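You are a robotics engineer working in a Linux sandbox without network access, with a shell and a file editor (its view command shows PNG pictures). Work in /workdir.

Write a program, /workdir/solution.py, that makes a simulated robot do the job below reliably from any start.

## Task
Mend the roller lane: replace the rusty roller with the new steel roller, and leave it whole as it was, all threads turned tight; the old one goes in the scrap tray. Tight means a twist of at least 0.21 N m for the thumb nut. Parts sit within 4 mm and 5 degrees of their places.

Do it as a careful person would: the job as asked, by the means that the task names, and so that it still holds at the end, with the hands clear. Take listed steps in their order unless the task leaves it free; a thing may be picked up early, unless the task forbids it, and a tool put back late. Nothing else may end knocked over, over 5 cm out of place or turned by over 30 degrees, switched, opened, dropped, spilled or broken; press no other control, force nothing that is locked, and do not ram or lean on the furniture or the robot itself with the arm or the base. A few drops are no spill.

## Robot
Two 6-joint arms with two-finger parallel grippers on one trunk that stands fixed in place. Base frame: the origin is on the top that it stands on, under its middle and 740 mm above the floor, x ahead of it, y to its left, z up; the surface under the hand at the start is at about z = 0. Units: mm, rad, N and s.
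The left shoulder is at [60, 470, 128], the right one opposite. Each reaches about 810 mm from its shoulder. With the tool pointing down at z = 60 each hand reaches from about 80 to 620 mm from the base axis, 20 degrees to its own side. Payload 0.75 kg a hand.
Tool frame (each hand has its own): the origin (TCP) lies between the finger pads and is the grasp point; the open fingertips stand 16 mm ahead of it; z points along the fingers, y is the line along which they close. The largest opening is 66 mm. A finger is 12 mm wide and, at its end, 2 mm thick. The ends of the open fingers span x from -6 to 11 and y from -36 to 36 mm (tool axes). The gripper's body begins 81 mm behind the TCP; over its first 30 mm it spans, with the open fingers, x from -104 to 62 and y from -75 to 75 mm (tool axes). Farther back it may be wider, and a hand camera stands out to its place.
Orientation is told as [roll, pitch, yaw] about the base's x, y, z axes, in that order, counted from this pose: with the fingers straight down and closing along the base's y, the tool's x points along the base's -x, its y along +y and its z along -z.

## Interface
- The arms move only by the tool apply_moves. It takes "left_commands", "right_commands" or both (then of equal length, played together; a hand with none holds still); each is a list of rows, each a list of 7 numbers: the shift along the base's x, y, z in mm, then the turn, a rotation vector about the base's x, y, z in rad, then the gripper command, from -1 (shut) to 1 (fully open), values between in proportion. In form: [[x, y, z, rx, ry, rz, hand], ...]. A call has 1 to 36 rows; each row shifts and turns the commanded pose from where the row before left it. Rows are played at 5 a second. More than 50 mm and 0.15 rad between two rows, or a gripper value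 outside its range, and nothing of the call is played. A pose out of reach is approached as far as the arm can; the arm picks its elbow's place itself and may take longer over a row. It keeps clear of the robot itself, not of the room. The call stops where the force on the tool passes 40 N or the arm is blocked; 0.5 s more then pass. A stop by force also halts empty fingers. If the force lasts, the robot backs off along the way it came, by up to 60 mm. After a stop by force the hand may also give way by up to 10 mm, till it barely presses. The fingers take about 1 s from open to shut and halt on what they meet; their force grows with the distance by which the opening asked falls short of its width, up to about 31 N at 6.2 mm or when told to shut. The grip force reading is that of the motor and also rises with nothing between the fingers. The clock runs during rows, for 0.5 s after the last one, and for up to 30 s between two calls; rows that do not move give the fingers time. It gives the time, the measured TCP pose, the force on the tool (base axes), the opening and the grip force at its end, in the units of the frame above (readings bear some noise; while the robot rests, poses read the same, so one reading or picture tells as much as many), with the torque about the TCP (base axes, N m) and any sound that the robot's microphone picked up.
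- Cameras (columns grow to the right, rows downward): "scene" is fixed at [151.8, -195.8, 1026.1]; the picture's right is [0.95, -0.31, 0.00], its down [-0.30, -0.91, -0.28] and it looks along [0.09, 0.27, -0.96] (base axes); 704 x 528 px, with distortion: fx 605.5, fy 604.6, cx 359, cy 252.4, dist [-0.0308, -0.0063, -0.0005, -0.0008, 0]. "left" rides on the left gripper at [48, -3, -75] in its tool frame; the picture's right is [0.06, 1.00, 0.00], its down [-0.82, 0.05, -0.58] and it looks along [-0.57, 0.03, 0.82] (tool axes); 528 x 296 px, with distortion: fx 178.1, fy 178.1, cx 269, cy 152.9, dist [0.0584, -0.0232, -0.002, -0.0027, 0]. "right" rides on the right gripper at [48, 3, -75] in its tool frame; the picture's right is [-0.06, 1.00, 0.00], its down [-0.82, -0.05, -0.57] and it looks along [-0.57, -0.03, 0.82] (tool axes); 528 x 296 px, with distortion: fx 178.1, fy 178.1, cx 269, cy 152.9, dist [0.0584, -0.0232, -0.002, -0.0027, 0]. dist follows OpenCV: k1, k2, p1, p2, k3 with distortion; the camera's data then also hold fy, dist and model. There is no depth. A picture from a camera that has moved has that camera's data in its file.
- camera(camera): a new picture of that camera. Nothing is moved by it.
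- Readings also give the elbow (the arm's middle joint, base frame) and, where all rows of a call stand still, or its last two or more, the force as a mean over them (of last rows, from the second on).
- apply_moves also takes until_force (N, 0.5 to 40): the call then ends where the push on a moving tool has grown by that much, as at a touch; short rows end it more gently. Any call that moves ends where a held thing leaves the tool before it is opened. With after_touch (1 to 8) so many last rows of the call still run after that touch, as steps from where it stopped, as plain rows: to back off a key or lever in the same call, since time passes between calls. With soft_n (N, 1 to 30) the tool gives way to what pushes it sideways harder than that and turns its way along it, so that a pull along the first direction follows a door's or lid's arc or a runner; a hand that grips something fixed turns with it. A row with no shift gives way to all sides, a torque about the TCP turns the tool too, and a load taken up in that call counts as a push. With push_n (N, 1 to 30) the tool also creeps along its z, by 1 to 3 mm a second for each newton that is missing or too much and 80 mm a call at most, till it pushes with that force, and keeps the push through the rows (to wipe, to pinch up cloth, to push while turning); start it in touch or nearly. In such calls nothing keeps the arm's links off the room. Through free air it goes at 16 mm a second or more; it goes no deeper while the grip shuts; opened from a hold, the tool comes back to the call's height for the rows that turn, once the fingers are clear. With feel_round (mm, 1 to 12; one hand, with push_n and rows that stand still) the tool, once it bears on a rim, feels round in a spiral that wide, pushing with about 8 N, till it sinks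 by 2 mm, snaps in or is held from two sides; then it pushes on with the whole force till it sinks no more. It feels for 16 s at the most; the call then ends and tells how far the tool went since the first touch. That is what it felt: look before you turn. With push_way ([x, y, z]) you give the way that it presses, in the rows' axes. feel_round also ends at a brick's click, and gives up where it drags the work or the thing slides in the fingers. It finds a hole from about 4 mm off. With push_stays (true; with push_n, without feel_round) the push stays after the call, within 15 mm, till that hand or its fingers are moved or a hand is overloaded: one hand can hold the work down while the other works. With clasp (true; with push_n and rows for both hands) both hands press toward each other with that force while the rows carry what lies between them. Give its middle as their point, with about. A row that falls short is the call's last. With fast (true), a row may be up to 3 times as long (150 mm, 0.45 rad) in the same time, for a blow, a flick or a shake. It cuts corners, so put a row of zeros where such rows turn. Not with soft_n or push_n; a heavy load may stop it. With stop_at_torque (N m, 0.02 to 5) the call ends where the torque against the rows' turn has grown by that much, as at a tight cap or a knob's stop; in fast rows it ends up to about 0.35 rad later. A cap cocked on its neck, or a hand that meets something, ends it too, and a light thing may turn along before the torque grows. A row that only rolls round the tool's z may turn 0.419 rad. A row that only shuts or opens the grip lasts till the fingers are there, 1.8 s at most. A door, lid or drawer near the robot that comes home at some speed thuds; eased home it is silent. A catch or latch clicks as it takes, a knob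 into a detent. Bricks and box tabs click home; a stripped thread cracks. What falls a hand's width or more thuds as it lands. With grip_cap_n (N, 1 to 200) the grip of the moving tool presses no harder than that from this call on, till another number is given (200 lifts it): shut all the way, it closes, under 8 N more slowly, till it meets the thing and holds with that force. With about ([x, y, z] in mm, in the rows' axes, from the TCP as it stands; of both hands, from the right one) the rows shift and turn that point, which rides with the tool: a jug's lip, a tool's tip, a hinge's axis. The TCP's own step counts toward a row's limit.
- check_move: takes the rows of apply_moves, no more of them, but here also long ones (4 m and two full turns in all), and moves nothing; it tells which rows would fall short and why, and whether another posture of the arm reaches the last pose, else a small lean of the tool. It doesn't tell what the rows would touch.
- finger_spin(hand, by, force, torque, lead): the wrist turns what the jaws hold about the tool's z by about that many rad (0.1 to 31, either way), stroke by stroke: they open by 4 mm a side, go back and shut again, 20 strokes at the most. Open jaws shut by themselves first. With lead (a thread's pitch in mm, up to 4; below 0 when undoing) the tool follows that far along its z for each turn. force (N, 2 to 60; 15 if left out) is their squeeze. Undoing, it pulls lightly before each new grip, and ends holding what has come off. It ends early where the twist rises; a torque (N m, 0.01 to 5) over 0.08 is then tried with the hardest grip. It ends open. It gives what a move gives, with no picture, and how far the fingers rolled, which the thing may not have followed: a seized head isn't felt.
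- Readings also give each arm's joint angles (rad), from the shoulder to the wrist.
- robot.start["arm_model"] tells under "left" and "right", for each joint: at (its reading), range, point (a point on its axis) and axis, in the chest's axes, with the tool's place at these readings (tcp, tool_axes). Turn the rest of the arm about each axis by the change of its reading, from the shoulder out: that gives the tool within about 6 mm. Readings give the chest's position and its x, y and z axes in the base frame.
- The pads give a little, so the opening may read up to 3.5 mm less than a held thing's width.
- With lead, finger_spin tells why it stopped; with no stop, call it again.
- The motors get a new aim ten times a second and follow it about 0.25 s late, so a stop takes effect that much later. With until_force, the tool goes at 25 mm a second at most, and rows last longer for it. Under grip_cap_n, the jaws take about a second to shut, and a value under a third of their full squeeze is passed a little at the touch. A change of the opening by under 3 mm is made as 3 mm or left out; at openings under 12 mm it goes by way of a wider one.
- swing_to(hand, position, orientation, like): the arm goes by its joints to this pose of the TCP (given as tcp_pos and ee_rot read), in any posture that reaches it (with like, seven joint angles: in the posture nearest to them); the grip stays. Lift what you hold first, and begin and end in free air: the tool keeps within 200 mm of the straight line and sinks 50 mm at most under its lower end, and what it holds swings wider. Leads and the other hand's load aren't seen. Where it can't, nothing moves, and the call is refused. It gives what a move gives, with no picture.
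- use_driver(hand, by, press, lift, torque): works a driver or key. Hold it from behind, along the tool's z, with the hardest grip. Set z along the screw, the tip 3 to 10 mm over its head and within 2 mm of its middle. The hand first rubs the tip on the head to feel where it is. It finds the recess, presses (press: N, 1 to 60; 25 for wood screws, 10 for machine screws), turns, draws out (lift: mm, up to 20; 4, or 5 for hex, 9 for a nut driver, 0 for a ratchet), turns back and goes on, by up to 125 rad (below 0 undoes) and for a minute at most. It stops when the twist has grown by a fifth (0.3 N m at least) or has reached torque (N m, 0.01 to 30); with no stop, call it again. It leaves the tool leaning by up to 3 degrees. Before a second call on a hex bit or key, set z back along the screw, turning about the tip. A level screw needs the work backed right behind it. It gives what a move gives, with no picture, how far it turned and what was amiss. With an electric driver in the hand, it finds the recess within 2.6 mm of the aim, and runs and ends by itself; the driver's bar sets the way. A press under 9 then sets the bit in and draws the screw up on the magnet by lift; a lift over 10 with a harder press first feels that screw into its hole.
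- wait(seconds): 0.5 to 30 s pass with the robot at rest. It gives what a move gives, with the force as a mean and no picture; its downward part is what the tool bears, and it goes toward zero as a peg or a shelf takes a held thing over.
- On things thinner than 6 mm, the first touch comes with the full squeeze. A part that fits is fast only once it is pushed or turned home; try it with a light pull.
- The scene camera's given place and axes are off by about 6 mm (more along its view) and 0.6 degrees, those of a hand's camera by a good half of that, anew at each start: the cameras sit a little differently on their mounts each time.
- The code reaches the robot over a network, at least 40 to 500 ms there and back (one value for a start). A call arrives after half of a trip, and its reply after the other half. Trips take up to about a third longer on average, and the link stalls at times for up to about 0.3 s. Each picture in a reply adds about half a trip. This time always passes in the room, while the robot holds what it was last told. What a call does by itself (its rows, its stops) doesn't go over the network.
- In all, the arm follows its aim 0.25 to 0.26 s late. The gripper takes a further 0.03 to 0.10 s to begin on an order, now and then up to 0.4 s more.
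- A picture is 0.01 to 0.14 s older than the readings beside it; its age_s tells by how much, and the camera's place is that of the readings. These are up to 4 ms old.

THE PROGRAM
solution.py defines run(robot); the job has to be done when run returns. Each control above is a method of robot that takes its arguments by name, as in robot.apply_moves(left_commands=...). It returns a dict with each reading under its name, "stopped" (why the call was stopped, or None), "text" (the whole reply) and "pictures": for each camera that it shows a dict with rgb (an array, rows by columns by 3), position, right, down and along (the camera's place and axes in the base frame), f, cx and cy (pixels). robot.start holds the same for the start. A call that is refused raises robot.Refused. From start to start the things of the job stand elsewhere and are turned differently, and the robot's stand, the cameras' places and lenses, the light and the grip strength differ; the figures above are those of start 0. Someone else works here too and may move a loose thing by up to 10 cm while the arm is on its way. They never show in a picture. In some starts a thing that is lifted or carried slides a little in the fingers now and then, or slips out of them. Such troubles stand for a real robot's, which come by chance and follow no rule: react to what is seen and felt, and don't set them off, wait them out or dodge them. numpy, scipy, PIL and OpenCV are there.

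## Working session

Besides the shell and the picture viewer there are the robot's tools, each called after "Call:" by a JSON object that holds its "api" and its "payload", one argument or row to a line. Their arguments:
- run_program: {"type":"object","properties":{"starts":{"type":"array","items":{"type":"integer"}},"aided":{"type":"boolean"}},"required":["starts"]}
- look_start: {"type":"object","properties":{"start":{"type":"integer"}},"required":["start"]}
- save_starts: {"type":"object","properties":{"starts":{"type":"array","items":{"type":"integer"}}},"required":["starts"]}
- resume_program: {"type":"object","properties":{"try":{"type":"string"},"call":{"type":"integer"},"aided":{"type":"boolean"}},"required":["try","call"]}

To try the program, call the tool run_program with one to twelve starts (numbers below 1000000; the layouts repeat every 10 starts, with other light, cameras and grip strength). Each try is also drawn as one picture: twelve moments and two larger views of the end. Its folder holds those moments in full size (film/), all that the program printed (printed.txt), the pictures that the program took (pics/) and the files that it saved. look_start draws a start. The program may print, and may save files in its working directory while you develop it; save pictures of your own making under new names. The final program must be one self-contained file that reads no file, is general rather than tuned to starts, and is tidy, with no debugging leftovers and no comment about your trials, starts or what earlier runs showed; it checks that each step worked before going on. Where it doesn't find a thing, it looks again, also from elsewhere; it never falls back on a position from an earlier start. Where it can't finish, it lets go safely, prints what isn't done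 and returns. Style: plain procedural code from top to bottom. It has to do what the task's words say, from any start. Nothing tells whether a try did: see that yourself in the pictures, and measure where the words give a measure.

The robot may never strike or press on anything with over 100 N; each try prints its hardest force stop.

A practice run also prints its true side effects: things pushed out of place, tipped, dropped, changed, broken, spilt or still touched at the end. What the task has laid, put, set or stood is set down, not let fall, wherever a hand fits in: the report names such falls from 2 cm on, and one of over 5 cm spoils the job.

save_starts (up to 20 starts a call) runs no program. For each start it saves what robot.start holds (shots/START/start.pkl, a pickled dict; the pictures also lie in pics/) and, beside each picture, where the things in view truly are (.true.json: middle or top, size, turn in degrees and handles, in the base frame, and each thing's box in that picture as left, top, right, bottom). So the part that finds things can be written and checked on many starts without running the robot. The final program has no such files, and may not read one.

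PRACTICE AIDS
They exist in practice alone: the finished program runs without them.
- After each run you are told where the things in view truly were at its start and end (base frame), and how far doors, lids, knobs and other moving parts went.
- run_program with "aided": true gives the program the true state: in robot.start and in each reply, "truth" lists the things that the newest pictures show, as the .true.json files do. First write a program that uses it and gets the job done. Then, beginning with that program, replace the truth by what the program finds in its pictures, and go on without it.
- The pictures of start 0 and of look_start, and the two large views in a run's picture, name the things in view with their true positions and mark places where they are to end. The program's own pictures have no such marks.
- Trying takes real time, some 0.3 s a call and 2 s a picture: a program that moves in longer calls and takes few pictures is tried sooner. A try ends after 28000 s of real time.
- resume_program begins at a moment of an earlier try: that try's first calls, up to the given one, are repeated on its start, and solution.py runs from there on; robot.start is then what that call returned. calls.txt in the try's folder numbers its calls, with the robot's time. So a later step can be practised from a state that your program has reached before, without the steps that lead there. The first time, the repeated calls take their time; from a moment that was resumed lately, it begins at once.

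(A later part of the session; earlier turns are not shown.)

```bash
cd /workdir && cat src/e_arm.py src/f_bench.py
```

```text
# ---------------------------------------------------------------- the arms
# An arm is a dict. Its joints stick within a dead band round their aim, and its true pose differs from the read
# one by an error that is learnt from the hand camera: joint offsets, a shift of the whole arm and a local rest.

JOINTS = [0, 1, 3, 4, 5, 6]
DEAD_BAND = np.array([4.5, 7.0, 5.0, 2.0, 2.2, 2.5]) / 1000
JOINT_STEP = np.array([1.0, 1.5, 1.5, 2.0, 2.0, 2.0]) / 1000
LOCAL_ERROR = np.array([1.2, 1.2, 1.2, 0.007, 0.007, 0.007])
FULL_OPENING = 66.0
TOUCH = 6.0
POINT_DOWN = pose(turn=(0, np.pi, 0))


def make_arm(robot, hand):
    start = robot.start
    model = start["arm_model"][hand]
    chest = pose(start["chest position"])
    home = pose(apply(chest, model["tcp"]))
    home[:3, :3] = Rotation.from_matrix(np.array(model["tool_axes"]).T).as_matrix()
    axes = np.array(model["axis"])[JOINTS]
    spread = np.r_[np.array([1.5, 1.5, 1.5, 3, 3, 3]) * DEG, 11, 11, 4, np.array([0.4, 0.4, 1.5]) * DEG, LOCAL_ERROR]
    arm = {"robot": robot, "hand": hand, "home": home, "at": np.array(model["at"])[JOINTS],
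           "axes": axes / norm(axes, axis=1, keepdims=True), "points": apply(chest, model["point"])[JOINTS],
           "range": np.array(model["range"])[JOINTS], "grip": 1.0, "held": None, "lead": np.zeros(6), "friction": [0.15],
           "error": np.zeros(18), "cov": np.diag(spread ** 2)}
    note(arm, start)
    arm["aim"], arm["passed"], arm["command"] = arm["q"], arm["q"], None
    arm["seen_from"], arm["shoulder"] = read_pose(arm), arm["points"][0, :2]
    arm["gains"] = white_balance(start["pictures"][hand])
    view = make_view(start["pictures"][hand], arm["gains"])
    arm["mount"] = fit_mount(view, reading(arm, "opening"), inv(read_pose(arm)) @ view["T"])
    return arm


def reading(arm, name):
    return np.array(arm["reply"][arm["hand"] + "_" + name], float)


def read_pose(arm):
    T = pose(reading(arm, "tcp_pos"))
    T[:3, :3] = Rotation.from_euler("xyz", reading(arm, "ee_rot")).as_matrix()
    return T @ POINT_DOWN


def note(arm, reply):
    """Takes in a reply. The tool's pose is read more finely than the joints, so it refines them."""
    arm["reply"] = reply
    q = reading(arm, "joint angles")[JOINTS]
    T, J = forward(arm, q)
    arm["q"] = q + np.clip(np.linalg.lstsq(J, gap(read_pose(arm), T), rcond=None)[0], -0.004, 0.004)


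def forward(arm, q):
    """The tool's pose as read at these joint angles, and its Jacobian."""
    T = np.eye(4)
    axes, points = np.zeros((6, 3)), np.zeros((6, 3))
    for k in range(6):
        axes[k], points[k] = T[:3, :3] @ arm["axes"][k], apply(T, arm["points"][k])
        step = pose(turn=arm["axes"][k] * (q[k] - arm["at"][k]))
        step[:3, 3] = arm["points"][k] - step[:3, :3] @ arm["points"][k]
        T = T @ step
    T = T @ arm["home"]
    return T, np.c_[np.cross(axes, T[:3, 3] - points), axes].T


def shift_terms(lever):
    """What a small shift and turn about a point do to a pose that lies at this lever from it."""
    terms = np.eye(6)
    terms[:3, 3:] = np.cross(np.eye(3), lever).T
    return terms


def error_terms(T, J):
    return np.c_[J, shift_terms(T[:3, 3] - [300, 0, 0]), np.eye(6)]


def true_forward(arm, q):
    T, J = forward(arm, q)
    return nudged(T, error_terms(T, J) @ arm["error"]), J


def where(arm):
    """The best estimate of the tool's true pose."""
    return true_forward(arm, arm["q"])[0]


def solve(arm, goal, q):
    """The joint angles near q that truly put the tool at the goal, or None."""
    for _ in range(30):
        T, J = true_forward(arm, q)
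        miss = gap(goal, T)
        if norm(miss[:3]) < 0.02 and norm(miss[3:]) < 1e-4:
            return q
        step = np.linalg.lstsq(J, miss, rcond=None)[0]
        q = q + step * min(1, 0.4 / np.abs(step).max())
    return None


def posture(arm, goal):
    """The joint angles of the usual posture for a pose, or None if it is out of reach."""
    reach = goal[:2, 3] - arm["shoulder"]
    if not 170 < norm(reach) < 700:
        return None
    q = np.array([np.arctan2(reach[1], reach[0]) * arm["axes"][0, 2], 0.1, 1.5, 0.0, 1.5, 0.0])
    T, J = forward(arm, q)
    turn = T[:3, :3].T @ goal[:3, 0]
    q[5] = np.arctan2(turn[1], turn[0]) * np.sign(J[3:, 5] @ T[:3, 2])
    q = solve(arm, goal, q)
    if q is None:
        return None
    q[5] = wrap(q[5])
    inside = (q > arm["range"][:, 0] + 0.05) & (q < arm["range"][:, 1] - 0.05)
    return q if inside.all() and q[2] > 0.4 and q[4] > 0.3 else None


def send(arm, steps, **options):
    """Plays steps of the tool. Returns why the arm stopped early, or None."""
    rows = [[float(value) for value in step] + [arm["grip"]] for step in steps]
    for step in steps if arm["command"] is not None else []:
        arm["command"] = pose(turn=step[3:]) @ arm["command"]
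    for first in range(0, len(rows), 36):
        note(arm, arm["robot"].apply_moves(**{arm["hand"] + "_commands": rows[first:first + 36]}, **options))
        if arm["reply"]["stopped"]:
            arm["aim"], arm["passed"], arm["lead"] = arm["q"], arm["q"], np.zeros(6)
            if "stop_at_torque" not in options or "measured" in arm["reply"]["stopped"]:
                arm["command"] = None
            break
    if arm["held"] and reading(arm, "opening") < 0.6 * arm["held"]["width"]:
        raise Trouble(f"the {arm['held']['name']} slipped out of the fingers")
    return arm["reply"]["stopped"]


def follow(arm, path, free=True):
    """Leads the joints along a path of angles, each aim set ahead by the dead band.

    In free air the joints rest one dead band behind their aim, which tells anew where that aim is.
    """
    if free:
        arm["aim"], arm["passed"] = arm["q"] + arm["lead"], arm["q"]
    steps, before = [], forward(arm, arm["aim"])[0]
    for q in path:
        moving = np.abs(q - arm["passed"]) > JOINT_STEP
        arm["lead"] = np.where(moving, np.sign(q - arm["passed"]) * DEAD_BAND, arm["lead"])
        arm["passed"] = np.where(moving, q, arm["passed"])
        arm["aim"] = q + arm["lead"]
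        T = forward(arm, arm["aim"])[0]
        step = gap(T, before)
        parts = int(max(norm(step[:3]) / 48, norm(step[3:]) / 0.145)) + 1
        steps += [step / parts] * parts
        before = T
    stopped = send(arm, steps)
    if stopped:
        raise Trouble(f"the {arm['hand']} arm was stopped: {stopped}")


def line(arm, goal, step=15.0, free=True):
    """Moves the tool straight to a pose near by."""
    start, q, path = where(arm), arm["q"], []
    way = gap(goal, start)
    count = int(max(norm(way[:3]) / step, norm(way[3:]) / 0.1)) + 1
    for k in range(1, count + 1):
        q = solve(arm, nudged(start, way * k / count), q)
        if q is None:
            raise Trouble(f"a pose is out of the {arm['hand']} arm's reach")
        path.append(q)
    follow(arm, path, free)


def route(arm, first, last):
    """Joint angles along a swing that does not sag on its way, and begins and ends gently."""
    low, high = (true_forward(arm, q)[0][2, 3] for q in (first, last))
    count = int(np.max(np.abs(last - first) / [0.07, 0.1, 0.1, 0.12, 0.12, 0.14])) + 2
    path = []
    for share in (1 - np.cos(np.linspace(0, np.pi, count + 1)[1:])) / 2:
        q = first + share * (last - first)
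        T = true_forward(arm, q)[0]
        level = solve(arm, raised(T, low + share * (high - low) - T[2, 3]), q)
        path.append(q if level is None else level)
    return path


def settle(arm, goal, within=1.5):
    """Corrects the tool's pose in free air."""
    for _ in range(6):
        miss = gap(goal, where(arm))
        if max(norm(miss[:2]), abs(miss[2]), 130 * norm(miss[3:5]), 100 * abs(miss[5])) < within:
            return
        line(arm, nudged(goal, -0.15 * miss))


def trim(arm, goal, within=0.5):
    """Corrects the tool's place and heading more finely, with the joints of the wrist alone."""
    for _ in range(6):
        miss = gap(goal, where(arm))[[0, 1, 5]]
        if max(norm(miss[:2]), 110 * abs(miss[2])) < within:
            return
        step = np.linalg.solve(forward(arm, arm["q"])[1][[0, 1, 5], 3:], miss)
        follow(arm, [arm["q"] + np.r_[0, 0, 0, np.clip(0.75 * step, -0.012, 0.012)]])


def lower(arm, goal, step=2.5, stiff_wrist=False):
    """Lowers the tool onto a pose in short steps, till it is there or meets something. Returns how far above it ends.

    With a stiff wrist it goes straight down from where it is, which keeps its place best over a short way.
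    """
    asked = left = height = where(arm)[2, 3] - goal[2, 3]
    start, slope = arm["q"], np.r_[np.linalg.solve(forward(arm, arm["q"])[1][:3, :3], [0, 0, -1]), 0, 0, 0]
    drag = [3.0]
    while left > 0.7 and left - asked < 12:
        asked -= min(step, left)
        if stiff_wrist:
            follow(arm, [start + slope * (height - asked)], free=False)
        else:
            line(arm, raised(goal, asked), free=False)
        before, left = left, where(arm)[2, 3] - goal[2, 3]
        stalled = before - left < 0.4 * min(step, before)
        if reading(arm, "force")[2] - np.median(drag) > (TOUCH if stalled else 1.7 * TOUCH):
            break
        if not stalled:
            drag.append(reading(arm, "force")[2])
    return left


def wiggle(arm, goal, size):
    """Keeps the push, while the wrist leads the tool once round the goal's axis and twists it to and fro."""
    J = forward(arm, arm["q"])[1][[0, 1, 5], 3:]
    miss = gap(goal, where(arm))[[0, 1, 5]]
    angles = np.linspace(0, 2 * np.pi, 14)
    offsets = np.vstack([size * np.c_[np.cos(angles), np.sin(angles), np.sin(3 * angles) / 150], np.zeros(3)])
    push = (arm["aim"] - arm["lead"])[:3]
    follow(arm, [np.r_[push, arm["q"][3:] + np.linalg.solve(J, miss + offset)] for offset in offsets], free=False)


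def work_down(arm, goal, height):
    """Lowers the tool to a height above its goal, feeling round whatever is in the way. Returns whether it got there."""
    size, lowest = 0.0, np.inf
    while size < 3:
        left = lower(arm, raised(goal, -4)) - 4
        if left < height + 2.5:
            return True
        size, lowest = 0.8 if left < lowest - 3 else size + 0.8, min(left, lowest)
        wiggle(arm, goal, size)
    return False


def ease(arm):
    """Takes the push off what the tool touches."""
    follow(arm, [arm["q"]], free=False)


def learn_command(arm):
    """Tells the arm a pose outright, in free air. The wrist can turn alone only about the axis that was told."""
    if arm["command"] is None:
        command = read_pose(arm)
        note(arm, arm["robot"].swing_to(hand=arm["hand"], position=list(command[:3, 3] + [0, 0, 8]),
                                        orientation=list(reading(arm, "ee_rot")), like=list(reading(arm, "joint angles"))))
        arm["aim"], arm["passed"], arm["lead"], arm["command"] = arm["q"], arm["q"], np.zeros(6), command


def roll(arm, angle, step=0.4, **options):
    """Turns the wrist alone; a positive angle is anticlockwise, seen from above. Returns why it stopped, or None."""
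    T, J = forward(arm, arm["aim"])
    count = int(abs(angle) / step) + 1
    change = -np.eye(6)[5] * np.sign(J[3:, 5] @ T[:3, 2]) * angle
    arm["aim"], arm["passed"] = arm["aim"] + change, arm["passed"] + change
    arm["lead"][5] = np.copysign(DEAD_BAND[5], change[5])
    axis = (T if arm["command"] is None else arm["command"])[:3, 2]
    return send(arm, [np.r_[0, 0, 0, -axis * angle / count]] * count, **options)


def wrist(arm, q=None):
    """The wrist's angle, anticlockwise as seen from above."""
    T, J = forward(arm, arm["q"] if q is None else q)
    return -(arm["q"] if q is None else q)[5] * np.sign(J[3:, 5] @ T[:3, 2])


def set_grip(arm, opening, **options):
    """Returns the opening that the fingers come to."""
    grip = float(np.clip(2 * opening / FULL_OPENING - 1, -1, 1))
    if grip != arm["grip"]:
        arm["grip"] = grip
        send(arm, [np.zeros(6)], **options)
    return float(reading(arm, "opening"))


def locate(arm, view, thing, doubt, guess=None):
    """Corrects both the arm's error and a thing's pose from a picture. Returns whether the thing was seen there.

    doubt is how far the thing may be off: sideways, in height and in its turn. guess is where it seems to be.
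    """
    T, J = forward(arm, arm["q"])
    terms = error_terms(T, J)
    kept = 0.9 * np.exp(-norm(gap(T, arm["seen_from"]) * [1, 1, 1, 60, 60, 60]) / 150)
    fade = np.r_[np.ones(12), np.full(6, kept)]
    error = arm["error"] * fade
    cov = arm["cov"] * np.outer(fade, fade) + np.diag(np.r_[np.zeros(12), LOCAL_ERROR ** 2 * (1 - kept ** 2)])
    tool = nudged(T, terms @ error)
    own = shift_terms(tool[:3, 3] - thing["at"][:3, 3]) * [doubt[0], doubt[0], doubt[1], 0, 0, doubt[2] * (thing["kind"] != "nut")]
    expected = terms @ cov @ terms.T + own @ own.T
    eye = inv(tool @ arm["mount"])
    blur = np.sqrt(np.trace(expected[:3, :3])) + 150 * np.sqrt(np.trace(expected[3:, 3:]))
    result = fit(view, thing["body"], eye @ (thing["at"] if guess is None else guess), eye @ pose(tool[:3, 3]), expected,
                 reaches=(14, 9, 6, 4, 3) if blur > 14 else (10, 6, 4, 3))
    if result["share"] < thing["share"] or result["count"] < 25:
        return False
    gain = cov @ terms.T @ inv(expected)
    arm["error"] = error + gain @ gap(thing["at"] @ inv(result["T"]) @ inv(arm["mount"]), tool)
    arm["cov"], arm["seen_from"] = cov - gain @ (expected - result["cov"]) @ gain.T, T
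    view["T"] = where(arm) @ arm["mount"]
    height = thing["at"][2, 3]
    thing["at"] = levelled(view["T"] @ result["T"])
    if not doubt[1]:
        thing["at"][2, 3] = height
    return True



# ---------------------------------------------------------------- the room
# The room is a dict with the arms, the things and two maps: where bare bench has been seen,
# and where the air has been seen to be open at the height at which parts are carried.

CELL = 5.0
GRID = np.dstack(np.meshgrid(np.arange(-200, 900, CELL), np.arange(-900, 1000, CELL)))
CRUISE, CARRIED = 150.0, 125.0
MATCH = {"lane": 0.05, "tray": 0.4, "roller": 0.25, "bar": 0.25, "nut": 0.25}


def make_room(robot):
    stacks = [[make_nut(side + " thumb nut", flat(0, y, 96)), make_bar(side + " guide rail", 26, YELLOW, flat(0, y, 75)),
               make_bar(side + " keeper bar", 12, GREY, flat(0, y, 56))] for side, y in (("far", SIDE_Y), ("near", -SIDE_Y))]
    rollers = [dict(make_roller("steel roller", STEEL), place=flat(x, 0, AXLE_Z, np.pi / 2)) for x in SLOTS]
    room = {"robot": robot, "arms": [make_arm(robot, hand) for hand in ("left", "right")],
            "lane": make_thing("lane", frame_solids(), kind="lane"),
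            "tray": make_thing("scrap tray", [box((0, 0, 0), (230, 100, 35), RED)], kind="tray"),
            "cradle": make_thing("cradle", [box((0, 0, 0), (140, 60, 26), BENCH)], kind="cradle"),
            "spare": make_roller("new roller", STEEL), "stacks": stacks, "rollers": rollers,
            "gains": white_balance(robot.start["pictures"]["scene"]),
            "bare": np.zeros(GRID.shape[:2], bool), "open": np.zeros(GRID.shape[:2], bool)}
    rebuild(room)
    return room


def parts_of(room):
    return room["stacks"][0] + room["stacks"][1] + room["rollers"] + [room["spare"]]


def rebuild(room):
    """Renews the lane's body from the parts that sit in it."""
    seated = [part for part in parts_of(room) if part["place"] is not None]
    room["lane"]["body"] = make_body(frame_solids() + [s for part in seated for s in placed(part["body"]["solids"], part["place"])])


def position(room, thing):
    return thing["at"] if thing["place"] is None else room["lane"]["at"] @ thing["place"]


def lying_about(room, but=None):
    """The things that are known to stand on the bench."""
    held = [arm["held"] for arm in room["arms"]] + [but]
    return [thing for thing in [room["lane"], room["tray"], room["cradle"]] + parts_of(room)
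            if thing["place"] is None and thing["at"] is not None and not any(thing is other for other in held)]


def covered(things, margin):
    mask = np.zeros(GRID.shape[:2], bool)
    for thing in things:
        local = (GRID - thing["at"][:2, 3]) @ thing["at"][:2, :2]
        mask |= (np.abs(local) < thing["half"][:2] + margin).all(2)
    return mask


def map_bench(room, view):
    bench = cv2.medianBlur(np.uint8(view["maps"][BENCH] > 0.5), 7).astype(np.float32)
    close = norm(GRID - view["T"][:2, 3], axis=2) < 1.5 * view["T"][2, 3]
    for name, height in (("bare", 0.0), ("open", CARRIED)):
        value, shown = from_above(view, bench, GRID, height)
        room[name] |= cv2.morphologyEx(np.uint8((value * shown > 0.5) & close), cv2.MORPH_OPEN, np.ones((5, 5), np.uint8)) > 0


def tall_things(room):
    """Where something may stand higher than parts are carried."""
    unknown = ~(room["open"] | covered(lying_about(room), 25))
    tall = cv2.morphologyEx(np.uint8(unknown), cv2.MORPH_OPEN, np.ones((15, 15), np.uint8)) > 0
    for centre in [np.zeros(2)] + [arm["shoulder"] for arm in room["arms"]]:
        tall |= norm(GRID - centre, axis=2) < 90
    return tall


def on_map(values, points):
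    column, row = np.moveaxis(np.round((np.asarray(points)[..., :2] - GRID[0, 0]) / CELL).astype(int), -1, 0)
    return values[np.clip(row, 0, values.shape[0] - 1), np.clip(column, 0, values.shape[1] - 1)]


# ---------------------------------------------------------------- getting about

def intrusion(arm, depth, path):
    """How deep the fingers and what they hold get into a map's obstacles along a path."""
    points = np.array([[0, 0, 0], [30, 30, 0], [30, -30, 0], [-30, 30, 0], [-30, -30, 0]])
    if arm["held"]:
        points = np.vstack([points, apply(arm["in_hand"], np.outer(np.linspace(-1.1, 1.1, 9), [arm["held"]["half"][0], 0, 0]))])
    return max(on_map(depth, apply(true_forward(arm, q)[0], points)).max() for q in path)


def tucked(arm, T, q):
    """The joint angles that draw a pose in toward the shoulder, with the wrist as at q."""
    out = T[:2, 3] - arm["shoulder"]
    inner = posture(arm, flat(*(arm["shoulder"] + 290 * out / norm(out)), max(T[2, 3], 190)) @ POINT_DOWN)
    return np.r_[inner[:5], q[5]]


def backed(T, height):
    """A tool's pose drawn back along its own axis to a height."""
    return T @ pose((0, 0, (height - T[2, 3]) / T[2, 2]))


def rise(arm):
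    if where(arm)[2, 3] < CRUISE - 8:
        line(arm, backed(where(arm), CRUISE), 12)


def travel(room, arm, goal):
    """Rises to the cruising height and swings to a pose, round tall things if need be."""
    rise(arm)
    first, last = arm["q"], posture(arm, goal)
    if last is None:
        raise Trouble(f"a place is out of the {arm['hand']} arm's reach")
    depth = depth_in(tall_things(room), CELL)
    path = route(arm, first, last)
    if intrusion(arm, depth, path) > intrusion(arm, depth, [first, last]) + 10:
        stops = [first, tucked(arm, where(arm), first), tucked(arm, goal, last), last]
        detour = [q for a, b in zip(stops, stops[1:]) for q in route(arm, a, b)]
        path = min(path, detour, key=lambda way: intrusion(arm, depth, way))
    follow(arm, path)


def facing(arm, bearing, radius, height):
    """The pose at this bearing and distance from the shoulder from which the camera looks outward."""
    return flat(*arm["shoulder"], height, bearing * np.sign(arm["shoulder"][1])) @ pose((radius, 0, 0)) @ POINT_DOWN


def rest(room, arm):
    goal = facing(arm, 80 * DEG, 260, np.clip(where(arm)[2, 3], 240, 300))
    if norm(gap(goal, where(arm))[:3]) > 40:
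        travel(room, arm, goal)


def vantages(room, arm, at):
    """Poses from which the hand camera sees a thing well: across it from above, then aslant."""
    out = at[:2, 3] - arm["shoulder"]
    bearing = np.arctan2(out[1], out[0])
    across = bearing + wrap(yaw_of(at) + np.pi / 2 - bearing, np.pi)
    depth = depth_in(tall_things(room), CELL)
    poses = []
    for yaw, distance in ((across, 25), (bearing + 1, 90), (bearing - 1, 90), (bearing, 140)):
        stand = out - distance * np.array([np.cos(yaw), np.sin(yaw)])
        stand *= np.clip(norm(stand), 200, 515) / norm(stand)
        T = flat(*(arm["shoulder"] + stand), 200, yaw) @ POINT_DOWN
        if posture(arm, T) is not None:
            poses.append(T)
    return sorted(poses, key=lambda T: on_map(depth, T[:3, 3]) > 30)


# ---------------------------------------------------------------- finding things

def check_hold(room, arm, view):
    """Measures how the part sits in the fingers."""
    part, eye = arm["held"], inv(arm["mount"])
    behind = [(thing["body"], inv(view["T"]) @ thing["at"]) for thing in lying_about(room)]
    spread = {"nut": [2, 0.7, 2, 0.02, 0.05, 1e-4], "roller": [3, 0.7, 2, 1e-4, 0.07, 0.012], "bar": [3, 0.7, 3, 0.017, 0.07, 0.012]}
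    pivot = eye @ pose(arm["in_hand"][:3, 3])
    result = fit(view, part["body"], eye @ arm["in_hand"], pivot, spread[part["kind"]], behind)
    if result["share"] > part["share"]:
        arm["in_hand"] = arm["mount"] @ result["T"]
    return result["share"] > part["share"]


def take_view(room, arm):
    """A hand's picture. What the hand holds is measured in it, and then left out like the fingers."""
    view = make_view(arm["robot"].camera(camera=arm["hand"])["pictures"][arm["hand"]], arm["gains"])
    view["T"] = where(arm) @ arm["mount"]
    hide_fingers(view, arm["mount"], float(reading(arm, "opening")))
    if arm["held"]:
        check_hold(room, arm, view)
        hide_body(view, arm["held"]["body"], inv(arm["mount"]) @ arm["in_hand"])
    return view


def turns_of(thing):
    return [0.0] if thing["kind"] == "nut" else np.arange(-90, 90, 4) * DEG


def spot_in(room, view, thing, near, radius):
    """Where a thing seems to be in a picture, within the arms' reach and not in some other thing's place. Or None."""
    barred = covered([other for other in lying_about(room, thing) if other["kind"] in ("lane", "tray", thing["kind"])], 10)
    barred |= np.all([norm(GRID - arm["shoulder"], axis=2) > 630 for arm in room["arms"]], 0)
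    at, score = search(view, thing, near, radius, turns_of(thing), lambda places: on_map(barred, places))
    return at if score > MATCH[thing["kind"]] else None


def sight(room, arm, view, thing):
    """Searches a hand's picture for a thing near where it was, and learns its pose. Returns whether it is there."""
    guess = spot_in(room, view, thing, thing["at"], 140)
    if guess is None:
        return False
    moved = np.abs(gap(guess, thing["at"]))
    if norm(moved[:2]) > 45 or moved[5] > 12 * DEG:
        trial, doubt = dict(thing, at=guess), (15, 0, 0.1)
    else:
        trial, doubt = dict(thing), (max(1.0, 0.3 * norm(moved[:2])), 0, 0.005 + 0.3 * moved[5])
    if not locate(arm, view, trial, doubt, guess):
        return False
    thing["at"] = trial["at"]
    return True


def inspect(room, arm, thing, wanted=1):
    """Looks at a thing from one place after another, till it has been seen so often. Returns whether it was seen."""
    count = 0
    set_grip(arm, 0 if arm["held"] else FULL_OPENING)
    for vantage in vantages(room, arm, thing["at"]):
        travel(room, arm, vantage)
        view = take_view(room, arm)
        if sight(room, arm, view, thing):
            map_bench(room, view)
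            count += 1
        if count == wanted:
            break
    return count > 0


def scene_view(room):
    """A picture of the scene camera. Once the lane is known, it tells the camera's true pose."""
    view = make_view(room["robot"].camera(camera="scene")["pictures"]["scene"], room["gains"])
    view["T"] = room.get("scene pose", view["T"])
    return view


def overviews(room):
    """Pictures of the whole bench: from the scene camera with the arms out of its way, then from the hands."""
    for arm in room["arms"]:
        rest(room, arm)
    yield scene_view(room)
    for arm in room["arms"]:
        for bearing in (-70, -35, 0, 45):
            travel(room, arm, facing(arm, bearing * DEG, 300, 230))
            yield take_view(room, arm)
        rest(room, arm)


def nearest_arm(room, T):
    return min(room["arms"], key=lambda arm: norm(T[:2, 3] - arm["shoulder"]))


def other_arm(room, arm):
    return room["arms"][arm is room["arms"][0]]


def hunt(room, thing, height, yaw=0.0, wanted=1):
    """Looks for a thing all over the bench, and makes sure of it from close by."""
    for view in overviews(room):
        map_bench(room, view)
        thing["at"] = spot_in(room, view, thing, flat(300, 100, height, yaw), 650)
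        if thing["at"] is not None:
            arm = nearest_arm(room, thing["at"])
            rest(room, other_arm(room, arm))
            if inspect(room, arm, thing, wanted):
                return
    raise Trouble(f"the {thing['name']} cannot be found")


def rust_on_rollers(room, view):
    """How rusty each of the lane's rollers looks."""
    points = np.array([[(x, y, AXLE_Z + 8) for y in np.linspace(-45, 45, 10)] for x in SLOTS])
    pixels = project(view, apply(inv(view["T"]) @ room["lane"]["at"], points))
    return (sample(view["maps"][RUST], pixels) * usable(view, pixels)).mean(1)


def find_lane(room):
    """Finds the lane and its rusty roller, which does not show on the model's steel ones."""
    lane = room["lane"]
    for view in overviews(room):
        lane["at"] = spot_in(room, view, lane, flat(300, 100, 0, -np.pi / 2), 650)
        if lane["at"] is None:
            continue
        T = inv(view["T"]) @ lane["at"]
        result = fit(view, lane["body"], T, T, [15, 15, 9, 0.01, 0.01, 0.07], reaches=(8, 5, 4, 3))
        lane["at"] = levelled(view["T"] @ result["T"])
        lane["at"][2, 3] = 0
        view["T"] = lane["at"] @ inv(result["T"])
        rust = rust_on_rollers(room, view)
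        if result["share"] > 0.4 and rust.max() > np.sort(rust)[-2] + 0.15:
            if view["free"].all():
                room["scene pose"] = view["T"]
            map_bench(room, view)
            return int(rust.argmax())
    raise Trouble("the lane with its rusty roller cannot be found")


def survey(room):
    """Finds the lane, the tray and the spare, learns the arms' errors on them, and maps the free bench."""
    slot = find_lane(room)
    room["rusty"] = room["rollers"][slot] = dict(make_roller("rusty roller", RUST), place=room["rollers"][slot]["place"])
    room["spare"]["home"] = room["rusty"]["place"]
    rebuild(room)
    arm = room["worker"] = nearest_arm(room, room["lane"]["at"])
    if not inspect(room, arm, room["lane"], 3):
        hunt(room, room["lane"], 0.0, yaw_of(room["lane"]["at"]), 3)
    for bearing in (-15, 20, 55):
        travel(room, arm, facing(arm, bearing * DEG, 330, 260))
        view = take_view(room, arm)
        locate(arm, view, room["lane"], (0.5, 0, 0.002))
        map_bench(room, view)
    hunt(room, room["tray"], 17.5, wanted=3)
    hunt(room, room["spare"], 30.0)
    room["cradle"]["at"] = room["spare"]["at"]
    rest(room, other_arm(room, arm))


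def free_spot(room, part, arms, reserved, margin):
    """A pose on bare bench for a part, that these arms reach, and near to where the part is. Or None."""
    arm, source = arms[0], position(room, part)
    tall = tall_things(room)
    space = depth_in(room["bare"] & ~covered(lying_about(room, part) + reserved, 0), CELL)
    good = (depth_in(~tall, CELL) > 2 * margin) & (depth_in(~covered([room["lane"]], 0), CELL) > 25 + margin)
    for other in arms:
        out = GRID - other["shoulder"]
        past_trunk = np.clip(-out @ other["shoulder"] / (norm(out, axis=2) ** 2 + 1), 0, 1)
        good &= np.abs(norm(out, axis=2) - 410) < (210 if len(arms) > 1 else 145)
        good &= norm(other["shoulder"] + past_trunk[..., None] * out, axis=2) > 135
    places = GRID[::2, ::2][good[::2, ::2]]
    start = posture(arm, backed(tool_pose(part, source, twist_for(arm, part, source)), CRUISE))
    out, source_out = places - arm["shoulder"], source[:2, 3] - arm["shoulder"]
    swing = np.arctan2(out[:, 1], out[:, 0]) - np.arctan2(source_out[1], source_out[0])
    choices = []
    for yaw in [0.0] if part["kind"] == "nut" else np.arange(0, 360, 10) * DEG:
        along = np.outer(np.linspace(-1, 1, 21) * max(part["half"][0] - part["half"][1] - 10, 0), [np.cos(yaw), np.sin(yaw)])
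        clearance = on_map(space, places[:, None] + along).min(1) - part["half"][1]
        cost = norm(places - source[:2, 3], axis=1) + 50 * np.abs(wrap(yaw - yaw_of(source) - swing)) * (part["kind"] == "bar")
        for other in arms:
            cost += 2 * np.maximum(np.abs(norm(places - other["shoulder"], axis=1) - 390) - 80, 0)
        choices += [(cost[k], *places[k], yaw) for k in np.flatnonzero(clearance > margin)]
    depth, best = depth_in(tall, CELL), (np.inf, None)
    for cost, x, y, yaw in sorted(choices)[:900:3]:
        at = flat(x, y, part["half"][2], yaw)
        if cost > best[0]:
            break
        twists = [twist_for(other, part, at) for other in arms]
        if all(twist is not None for twist in twists):
            loaded = dict(arm, held=part, in_hand=inv(part["hold"] @ POINT_DOWN))
            end = posture(arm, backed(tool_pose(part, at, twists[0]), CRUISE))
            excess = intrusion(loaded, depth, route(arm, start, end)) - intrusion(loaded, depth, [start])
            best = min(best, (cost + 10 * max(excess - 10, 0), at), key=lambda choice: choice[0])
    return best[1]


def share_bench(room, parts, arms):
    """Gives each part a spot of its own, the long ones first, with as much room round it as there is."""
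    for margin in (45, 37, 30, 24):
        for part in parts:
            part["spot"] = None
        for part in sorted(parts, key=lambda part: -part["half"][0]):
            reserved = [dict(other, at=other["spot"]) for other in parts_of(room) if other["spot"] is not None]
            part["spot"] = free_spot(room, part, arms, reserved, margin)
        if all(part["spot"] is not None for part in parts):
            break
```

```bash
cd /workdir && cat src/g_parts.py src/h_nut.py
```

```text
# ---------------------------------------------------------------- handling parts

def tool_pose(part, at, twist):
    """The tool's pose when it holds a part that is at this pose."""
    return at @ twist @ part["hold"] @ POINT_DOWN


def twist_for(arm, part, at):
    """How to turn the grip about a part's axes of symmetry so that the arm reaches it. None if it cannot."""
    out = at[:2, 3] - arm["shoulder"]
    outward = wrap(np.arctan2(out[1], out[0]) - yaw_of(at))
    yaws = {"nut": [outward], "bar": [0.0, np.pi], "roller": sorted([0.0, np.pi], key=lambda yaw: abs(wrap(yaw - outward)))}
    for lean in np.array([0, 6, -6, 12, -12] if part["kind"] == "roller" else [0]) * DEG:
        for yaw in yaws[part["kind"]]:
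            twist = flat(0, 0, 0, yaw) @ pose(turn=(lean, 0, 0))
            T = tool_pose(part, at, twist)
            postures = [posture(arm, T), posture(arm, backed(T, CRUISE + 10))]
            if all(q is not None and abs(q[5]) < 2.7 for q in postures):
                return twist
    return None


def look(room, arm, thing):
    """Corrects the arm and the hold from a picture of a thing. Returns whether the thing is where it should be."""
    view = take_view(room, arm)
    if thing["place"] is not None or thing["kind"] == "lane":
        return locate(arm, view, room["lane"], (0.5, 0, 0.002))
    return locate(arm, view, thing, (3, 0, 0.02))


def find_again(room, arm, thing):
    """Finds a thing that is not where it was."""
    thing = room["lane"] if thing["place"] is not None else thing
    if not inspect(room, arm, thing):
        hunt(room, thing, thing["half"][2] * (thing["kind"] != "lane"), yaw_of(thing["at"]))


def approach(room, arm, part):
    """Brings the open fingers round a part, looking at it on the way. Returns the tool's pose for the grip."""
    if part["kind"] == "nut":
        rise(arm)
        learn_command(arm)
    for _ in range(4):
        twist = twist_for(arm, part, position(room, part))
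        if twist is None:
            raise Trouble(f"the {part['name']} is out of the {arm['hand']} arm's reach")
        travel(room, arm, backed(tool_pose(part, position(room, part), twist), CRUISE))
        set_grip(arm, part["width"] + part["gap"])
        seen = look(room, arm, part)
        for height in (35, 0):
            if seen:
                goal = tool_pose(part, position(room, part), twist) @ pose((0, 0, -height))
                line(arm, goal, 12)
                seen = look(room, arm, part)
                settle(arm, tool_pose(part, position(room, part), twist) @ pose((0, 0, -height)))
        if seen:
            return tool_pose(part, position(room, part), twist)
        find_again(room, arm, part)
    raise Trouble(f"the {part['name']} cannot be seen from close by")


def grip(room, arm, part):
    """Shuts the fingers on a part, checks its width, and notes how it sits in them."""
    if not -5 < set_grip(arm, 0) - part["width"] < 2.5:
        set_grip(arm, part["width"] + part["gap"])
        raise Trouble(f"the fingers did not get the {part['name']}")
    arm["in_hand"] = inv(where(arm)) @ position(room, part)
    arm["in_hand"][1, 3] = 0
    if part["kind"] != "bar":
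        arm["in_hand"][:3, :3] = inv(part["hold"] @ POINT_DOWN)[:3, :3]


def lift(room, arm, part):
    """Draws a gripped part up and out of wherever it sits."""
    part["at"], part["place"], arm["held"] = position(room, part), None, part
    if part is room["spare"] and norm(gap(part["at"], room["cradle"]["at"])[:3]) < 15:
        room["cradle"]["at"] = part["at"]
    rebuild(room)
    line(arm, where(arm) @ pose((0, 0, -12)), 4)
    line(arm, backed(where(arm), CRUISE), 7)
    take_view(room, arm)


def pick_up(room, arm, part):
    approach(room, arm, part)
    grip(room, arm, part)
    lift(room, arm, part)


def let_go(room, arm):
    """Opens the fingers round the part, which stays where it is."""
    part = arm["held"]
    ease(arm)
    part["at"], arm["held"] = levelled(where(arm) @ arm["in_hand"]), None
    set_grip(arm, part["width"] + part["gap"])


def held_at(arm, at, twist):
    """The tool's pose that brings the part in its fingers to a pose."""
    return at @ twist @ inv(arm["in_hand"])


def set_down(room, arm, at):
    """Sets the part down, by touch, on a level surface."""
    part = arm["held"]
    twist = twist_for(arm, part, at)
    travel(room, arm, backed(held_at(arm, at, twist), CRUISE))
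    take_view(room, arm)
    goal = held_at(arm, at, twist)
    line(arm, raised(goal, 30), 12)
    if lower(arm, raised(goal, -12), 3.0) > 12 + 9:
        room["bare"] &= ~covered([dict(part, at=at)], 10)
        raise Trouble(f"something is in the way of the {part['name']}")
    let_go(room, arm)
    part["at"][2, 3] = at[2, 3]
    line(arm, where(arm) @ pose((0, 0, -35)), 7)
    if not look(room, arm, part):
        find_again(room, arm, part)


def seat(room, arm, depth):
    """Lowers the part into its home in the lane, till it is this far above it."""
    part, lane = arm["held"], room["lane"]
    entry = (SIDE_TOP if part["kind"] == "roller" else STUD_TOP) - (part["home"][2, 3] - part["half"][2])
    for _ in range(4):
        twist = twist_for(arm, part, lane["at"] @ part["home"])
        goal = held_at(arm, lane["at"] @ part["home"], twist)
        if norm(gap(goal, where(arm))[:2]) > 12:
            travel(room, arm, backed(goal, max(CRUISE, goal[2, 3] + entry + 20)))
            if not look(room, arm, lane):
                find_again(room, arm, lane)
                continue
        line(arm, raised(held_at(arm, lane["at"] @ part["home"], twist), entry + 7), 8)
        look(room, arm, lane)
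        goal = held_at(arm, lane["at"] @ part["home"], twist)
        settle(arm, raised(goal, entry + 3.5))
        trim(arm, goal)
        lower(arm, raised(goal, entry - 4.5), 2.0, stiff_wrist=True)
        if work_down(arm, goal, depth):
            return
        line(arm, raised(goal, entry + 10), 5, free=False)
    raise Trouble(f"the {part['name']} does not go into its place")


def offset_seen(room, arm, part, play):
    """How far a part in the lane is from its place, in the lane's axes, or None if it does not show there."""
    view, lane = take_view(room, arm), room["lane"]
    place, part["place"] = part["place"], None
    rebuild(room)
    rest_of_lane, part["place"] = lane["body"], place
    rebuild(room)
    if not locate(arm, view, lane, (0.5, 0, 0.002)):
        return None
    T = inv(view["T"]) @ lane["at"]
    result = fit(view, part["body"], T @ place, T @ pose(place[:3, 3]), [play, play, 4, 0.01, 0.01, 0.01], [(rest_of_lane, T)])
    return result["x"] if result["share"] > part["share"] else None


def put_in_lane(room, arm):
    part = arm["held"]
    seat(room, arm, 0.0)
    let_go(room, arm)
    part["place"] = part["home"]
    rebuild(room)
    line(arm, where(arm) @ pose((0, 0, -40)), 7)
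    offset = offset_seen(room, arm, part, 2.0)
    if offset is None or norm(offset[:3]) > 5.5:
        raise Trouble(f"the {part['name']} does not sit in its place")


# ---------------------------------------------------------------- the thumb nuts

STROKE = 2.7
THREAD = 8.0
TIGHT = 0.21


def set_nut_height(room, nut, height):
    nut["place"] = raised(nut["home"], np.clip(height, 0, THREAD))
    rebuild(room)


def nut_height(nut):
    """How far a nut on its stud is above its seat."""
    return nut["place"][2, 3] - nut["home"][2, 3]


def regrip(room, arm, nut, angle):
    """Opens the fingers, turns the wrist to an angle clear of the rail, looks at the nut and grips it anew."""
    ease(arm)
    set_grip(arm, nut["width"] + nut["gap"])
    line(arm, raised(where(arm), 7 if arm["command"] is not None else 25))
    learn_command(arm)
    roll(arm, angle - wrist(arm))
    offset = offset_seen(room, arm, nut, 0.3)
    if offset is None:
        raise Trouble(f"the {nut['name']} is not on its stud")
    set_nut_height(room, nut, nut_height(nut) + offset[2])
    at = position(room, nut)
    goal = tool_pose(nut, at, flat(0, 0, 0, yaw_of(where(arm) @ POINT_DOWN) - yaw_of(at)))
    settle(arm, goal)
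    trim(arm, goal, 0.8)
    grip(room, arm, nut)


def turn_nut(room, arm, nut, angle, step, **options):
    """Turns the gripped nut till the wrist is at an angle. Returns why it stopped short, or None."""
    before = wrist(arm)
    stopped = roll(arm, angle - before, step, **options)
    set_nut_height(room, nut, nut_height(nut) + PITCH * (wrist(arm) - before) / (2 * np.pi))
    if not stopped:
        arm["friction"].append(abs(reading(arm, "ft_torque")[2]))
    return stopped


def comes_off(arm):
    """Pulls lightly. A free nut rises with the hand."""
    start = where(arm)
    for asked in np.arange(2.5, 13, 2.5):
        line(arm, raised(start, asked), free=False)
        risen = where(arm)[2, 3] - start[2, 3]
        if risen > 4.5:
            return True
        if asked - risen > 5.5 or reading(arm, "force")[2] < -13:
            break
    ease(arm)
    return False


def unscrew(room, arm, nut):
    approach(room, arm, nut)
    for _ in range(14):
        regrip(room, arm, nut, -STROKE)
        if turn_nut(room, arm, nut, STROKE, 0.4):
            raise Trouble(f"the {nut['name']} does not turn")
        if nut_height(nut) > THREAD - 0.1 and comes_off(arm):
            return lift(room, arm, nut)
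    raise Trouble(f"the {nut['name']} does not come off")


def start_nut(room, arm, nut):
    """Sets the held nut on its stud and gives it the first turn under a light push."""
    seat(room, arm, THREAD)
    arm["held"] = None
    set_nut_height(room, nut, THREAD)
    turn_nut(room, arm, nut, -STROKE, 0.2)


def tighten(arm):
    """Turns on in small steps. Returns whether the twist, less the wrist's own friction, came to be well over tight."""
    friction = np.percentile(arm["friction"], 70)
    twists = []
    while wrist(arm) > -STROKE and (len(twists) < 8 or max(twists) > 0.08):
        roll(arm, -0.05)
        twists.append(reading(arm, "ft_torque")[2] - friction)
        if len(twists) > 2 and min(twists[-2:]) > (1.7 if len(twists) < 30 else 1.35) * TIGHT:
            return True
    return False


def screw_down(room, arm, nut):
    """Runs a nut on its stud down to its seat and tightens it."""
    resisted = False
    for _ in range(20):
        regrip(room, arm, nut, STROKE)
        if resisted and nut_height(nut) < THREAD / 2:
            if tighten(arm):
                return
            resisted = False
            continue
        if nut_height(nut) > THREAD - 1.0:
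            lower(arm, raised(where(arm), -3), 1.5)
        resisted = turn_nut(room, arm, nut, -STROKE, 0.3 if nut_height(nut) > 2.2 else 0.12, stop_at_torque=0.12)
    raise Trouble(f"the {nut['name']} does not come tight")
```

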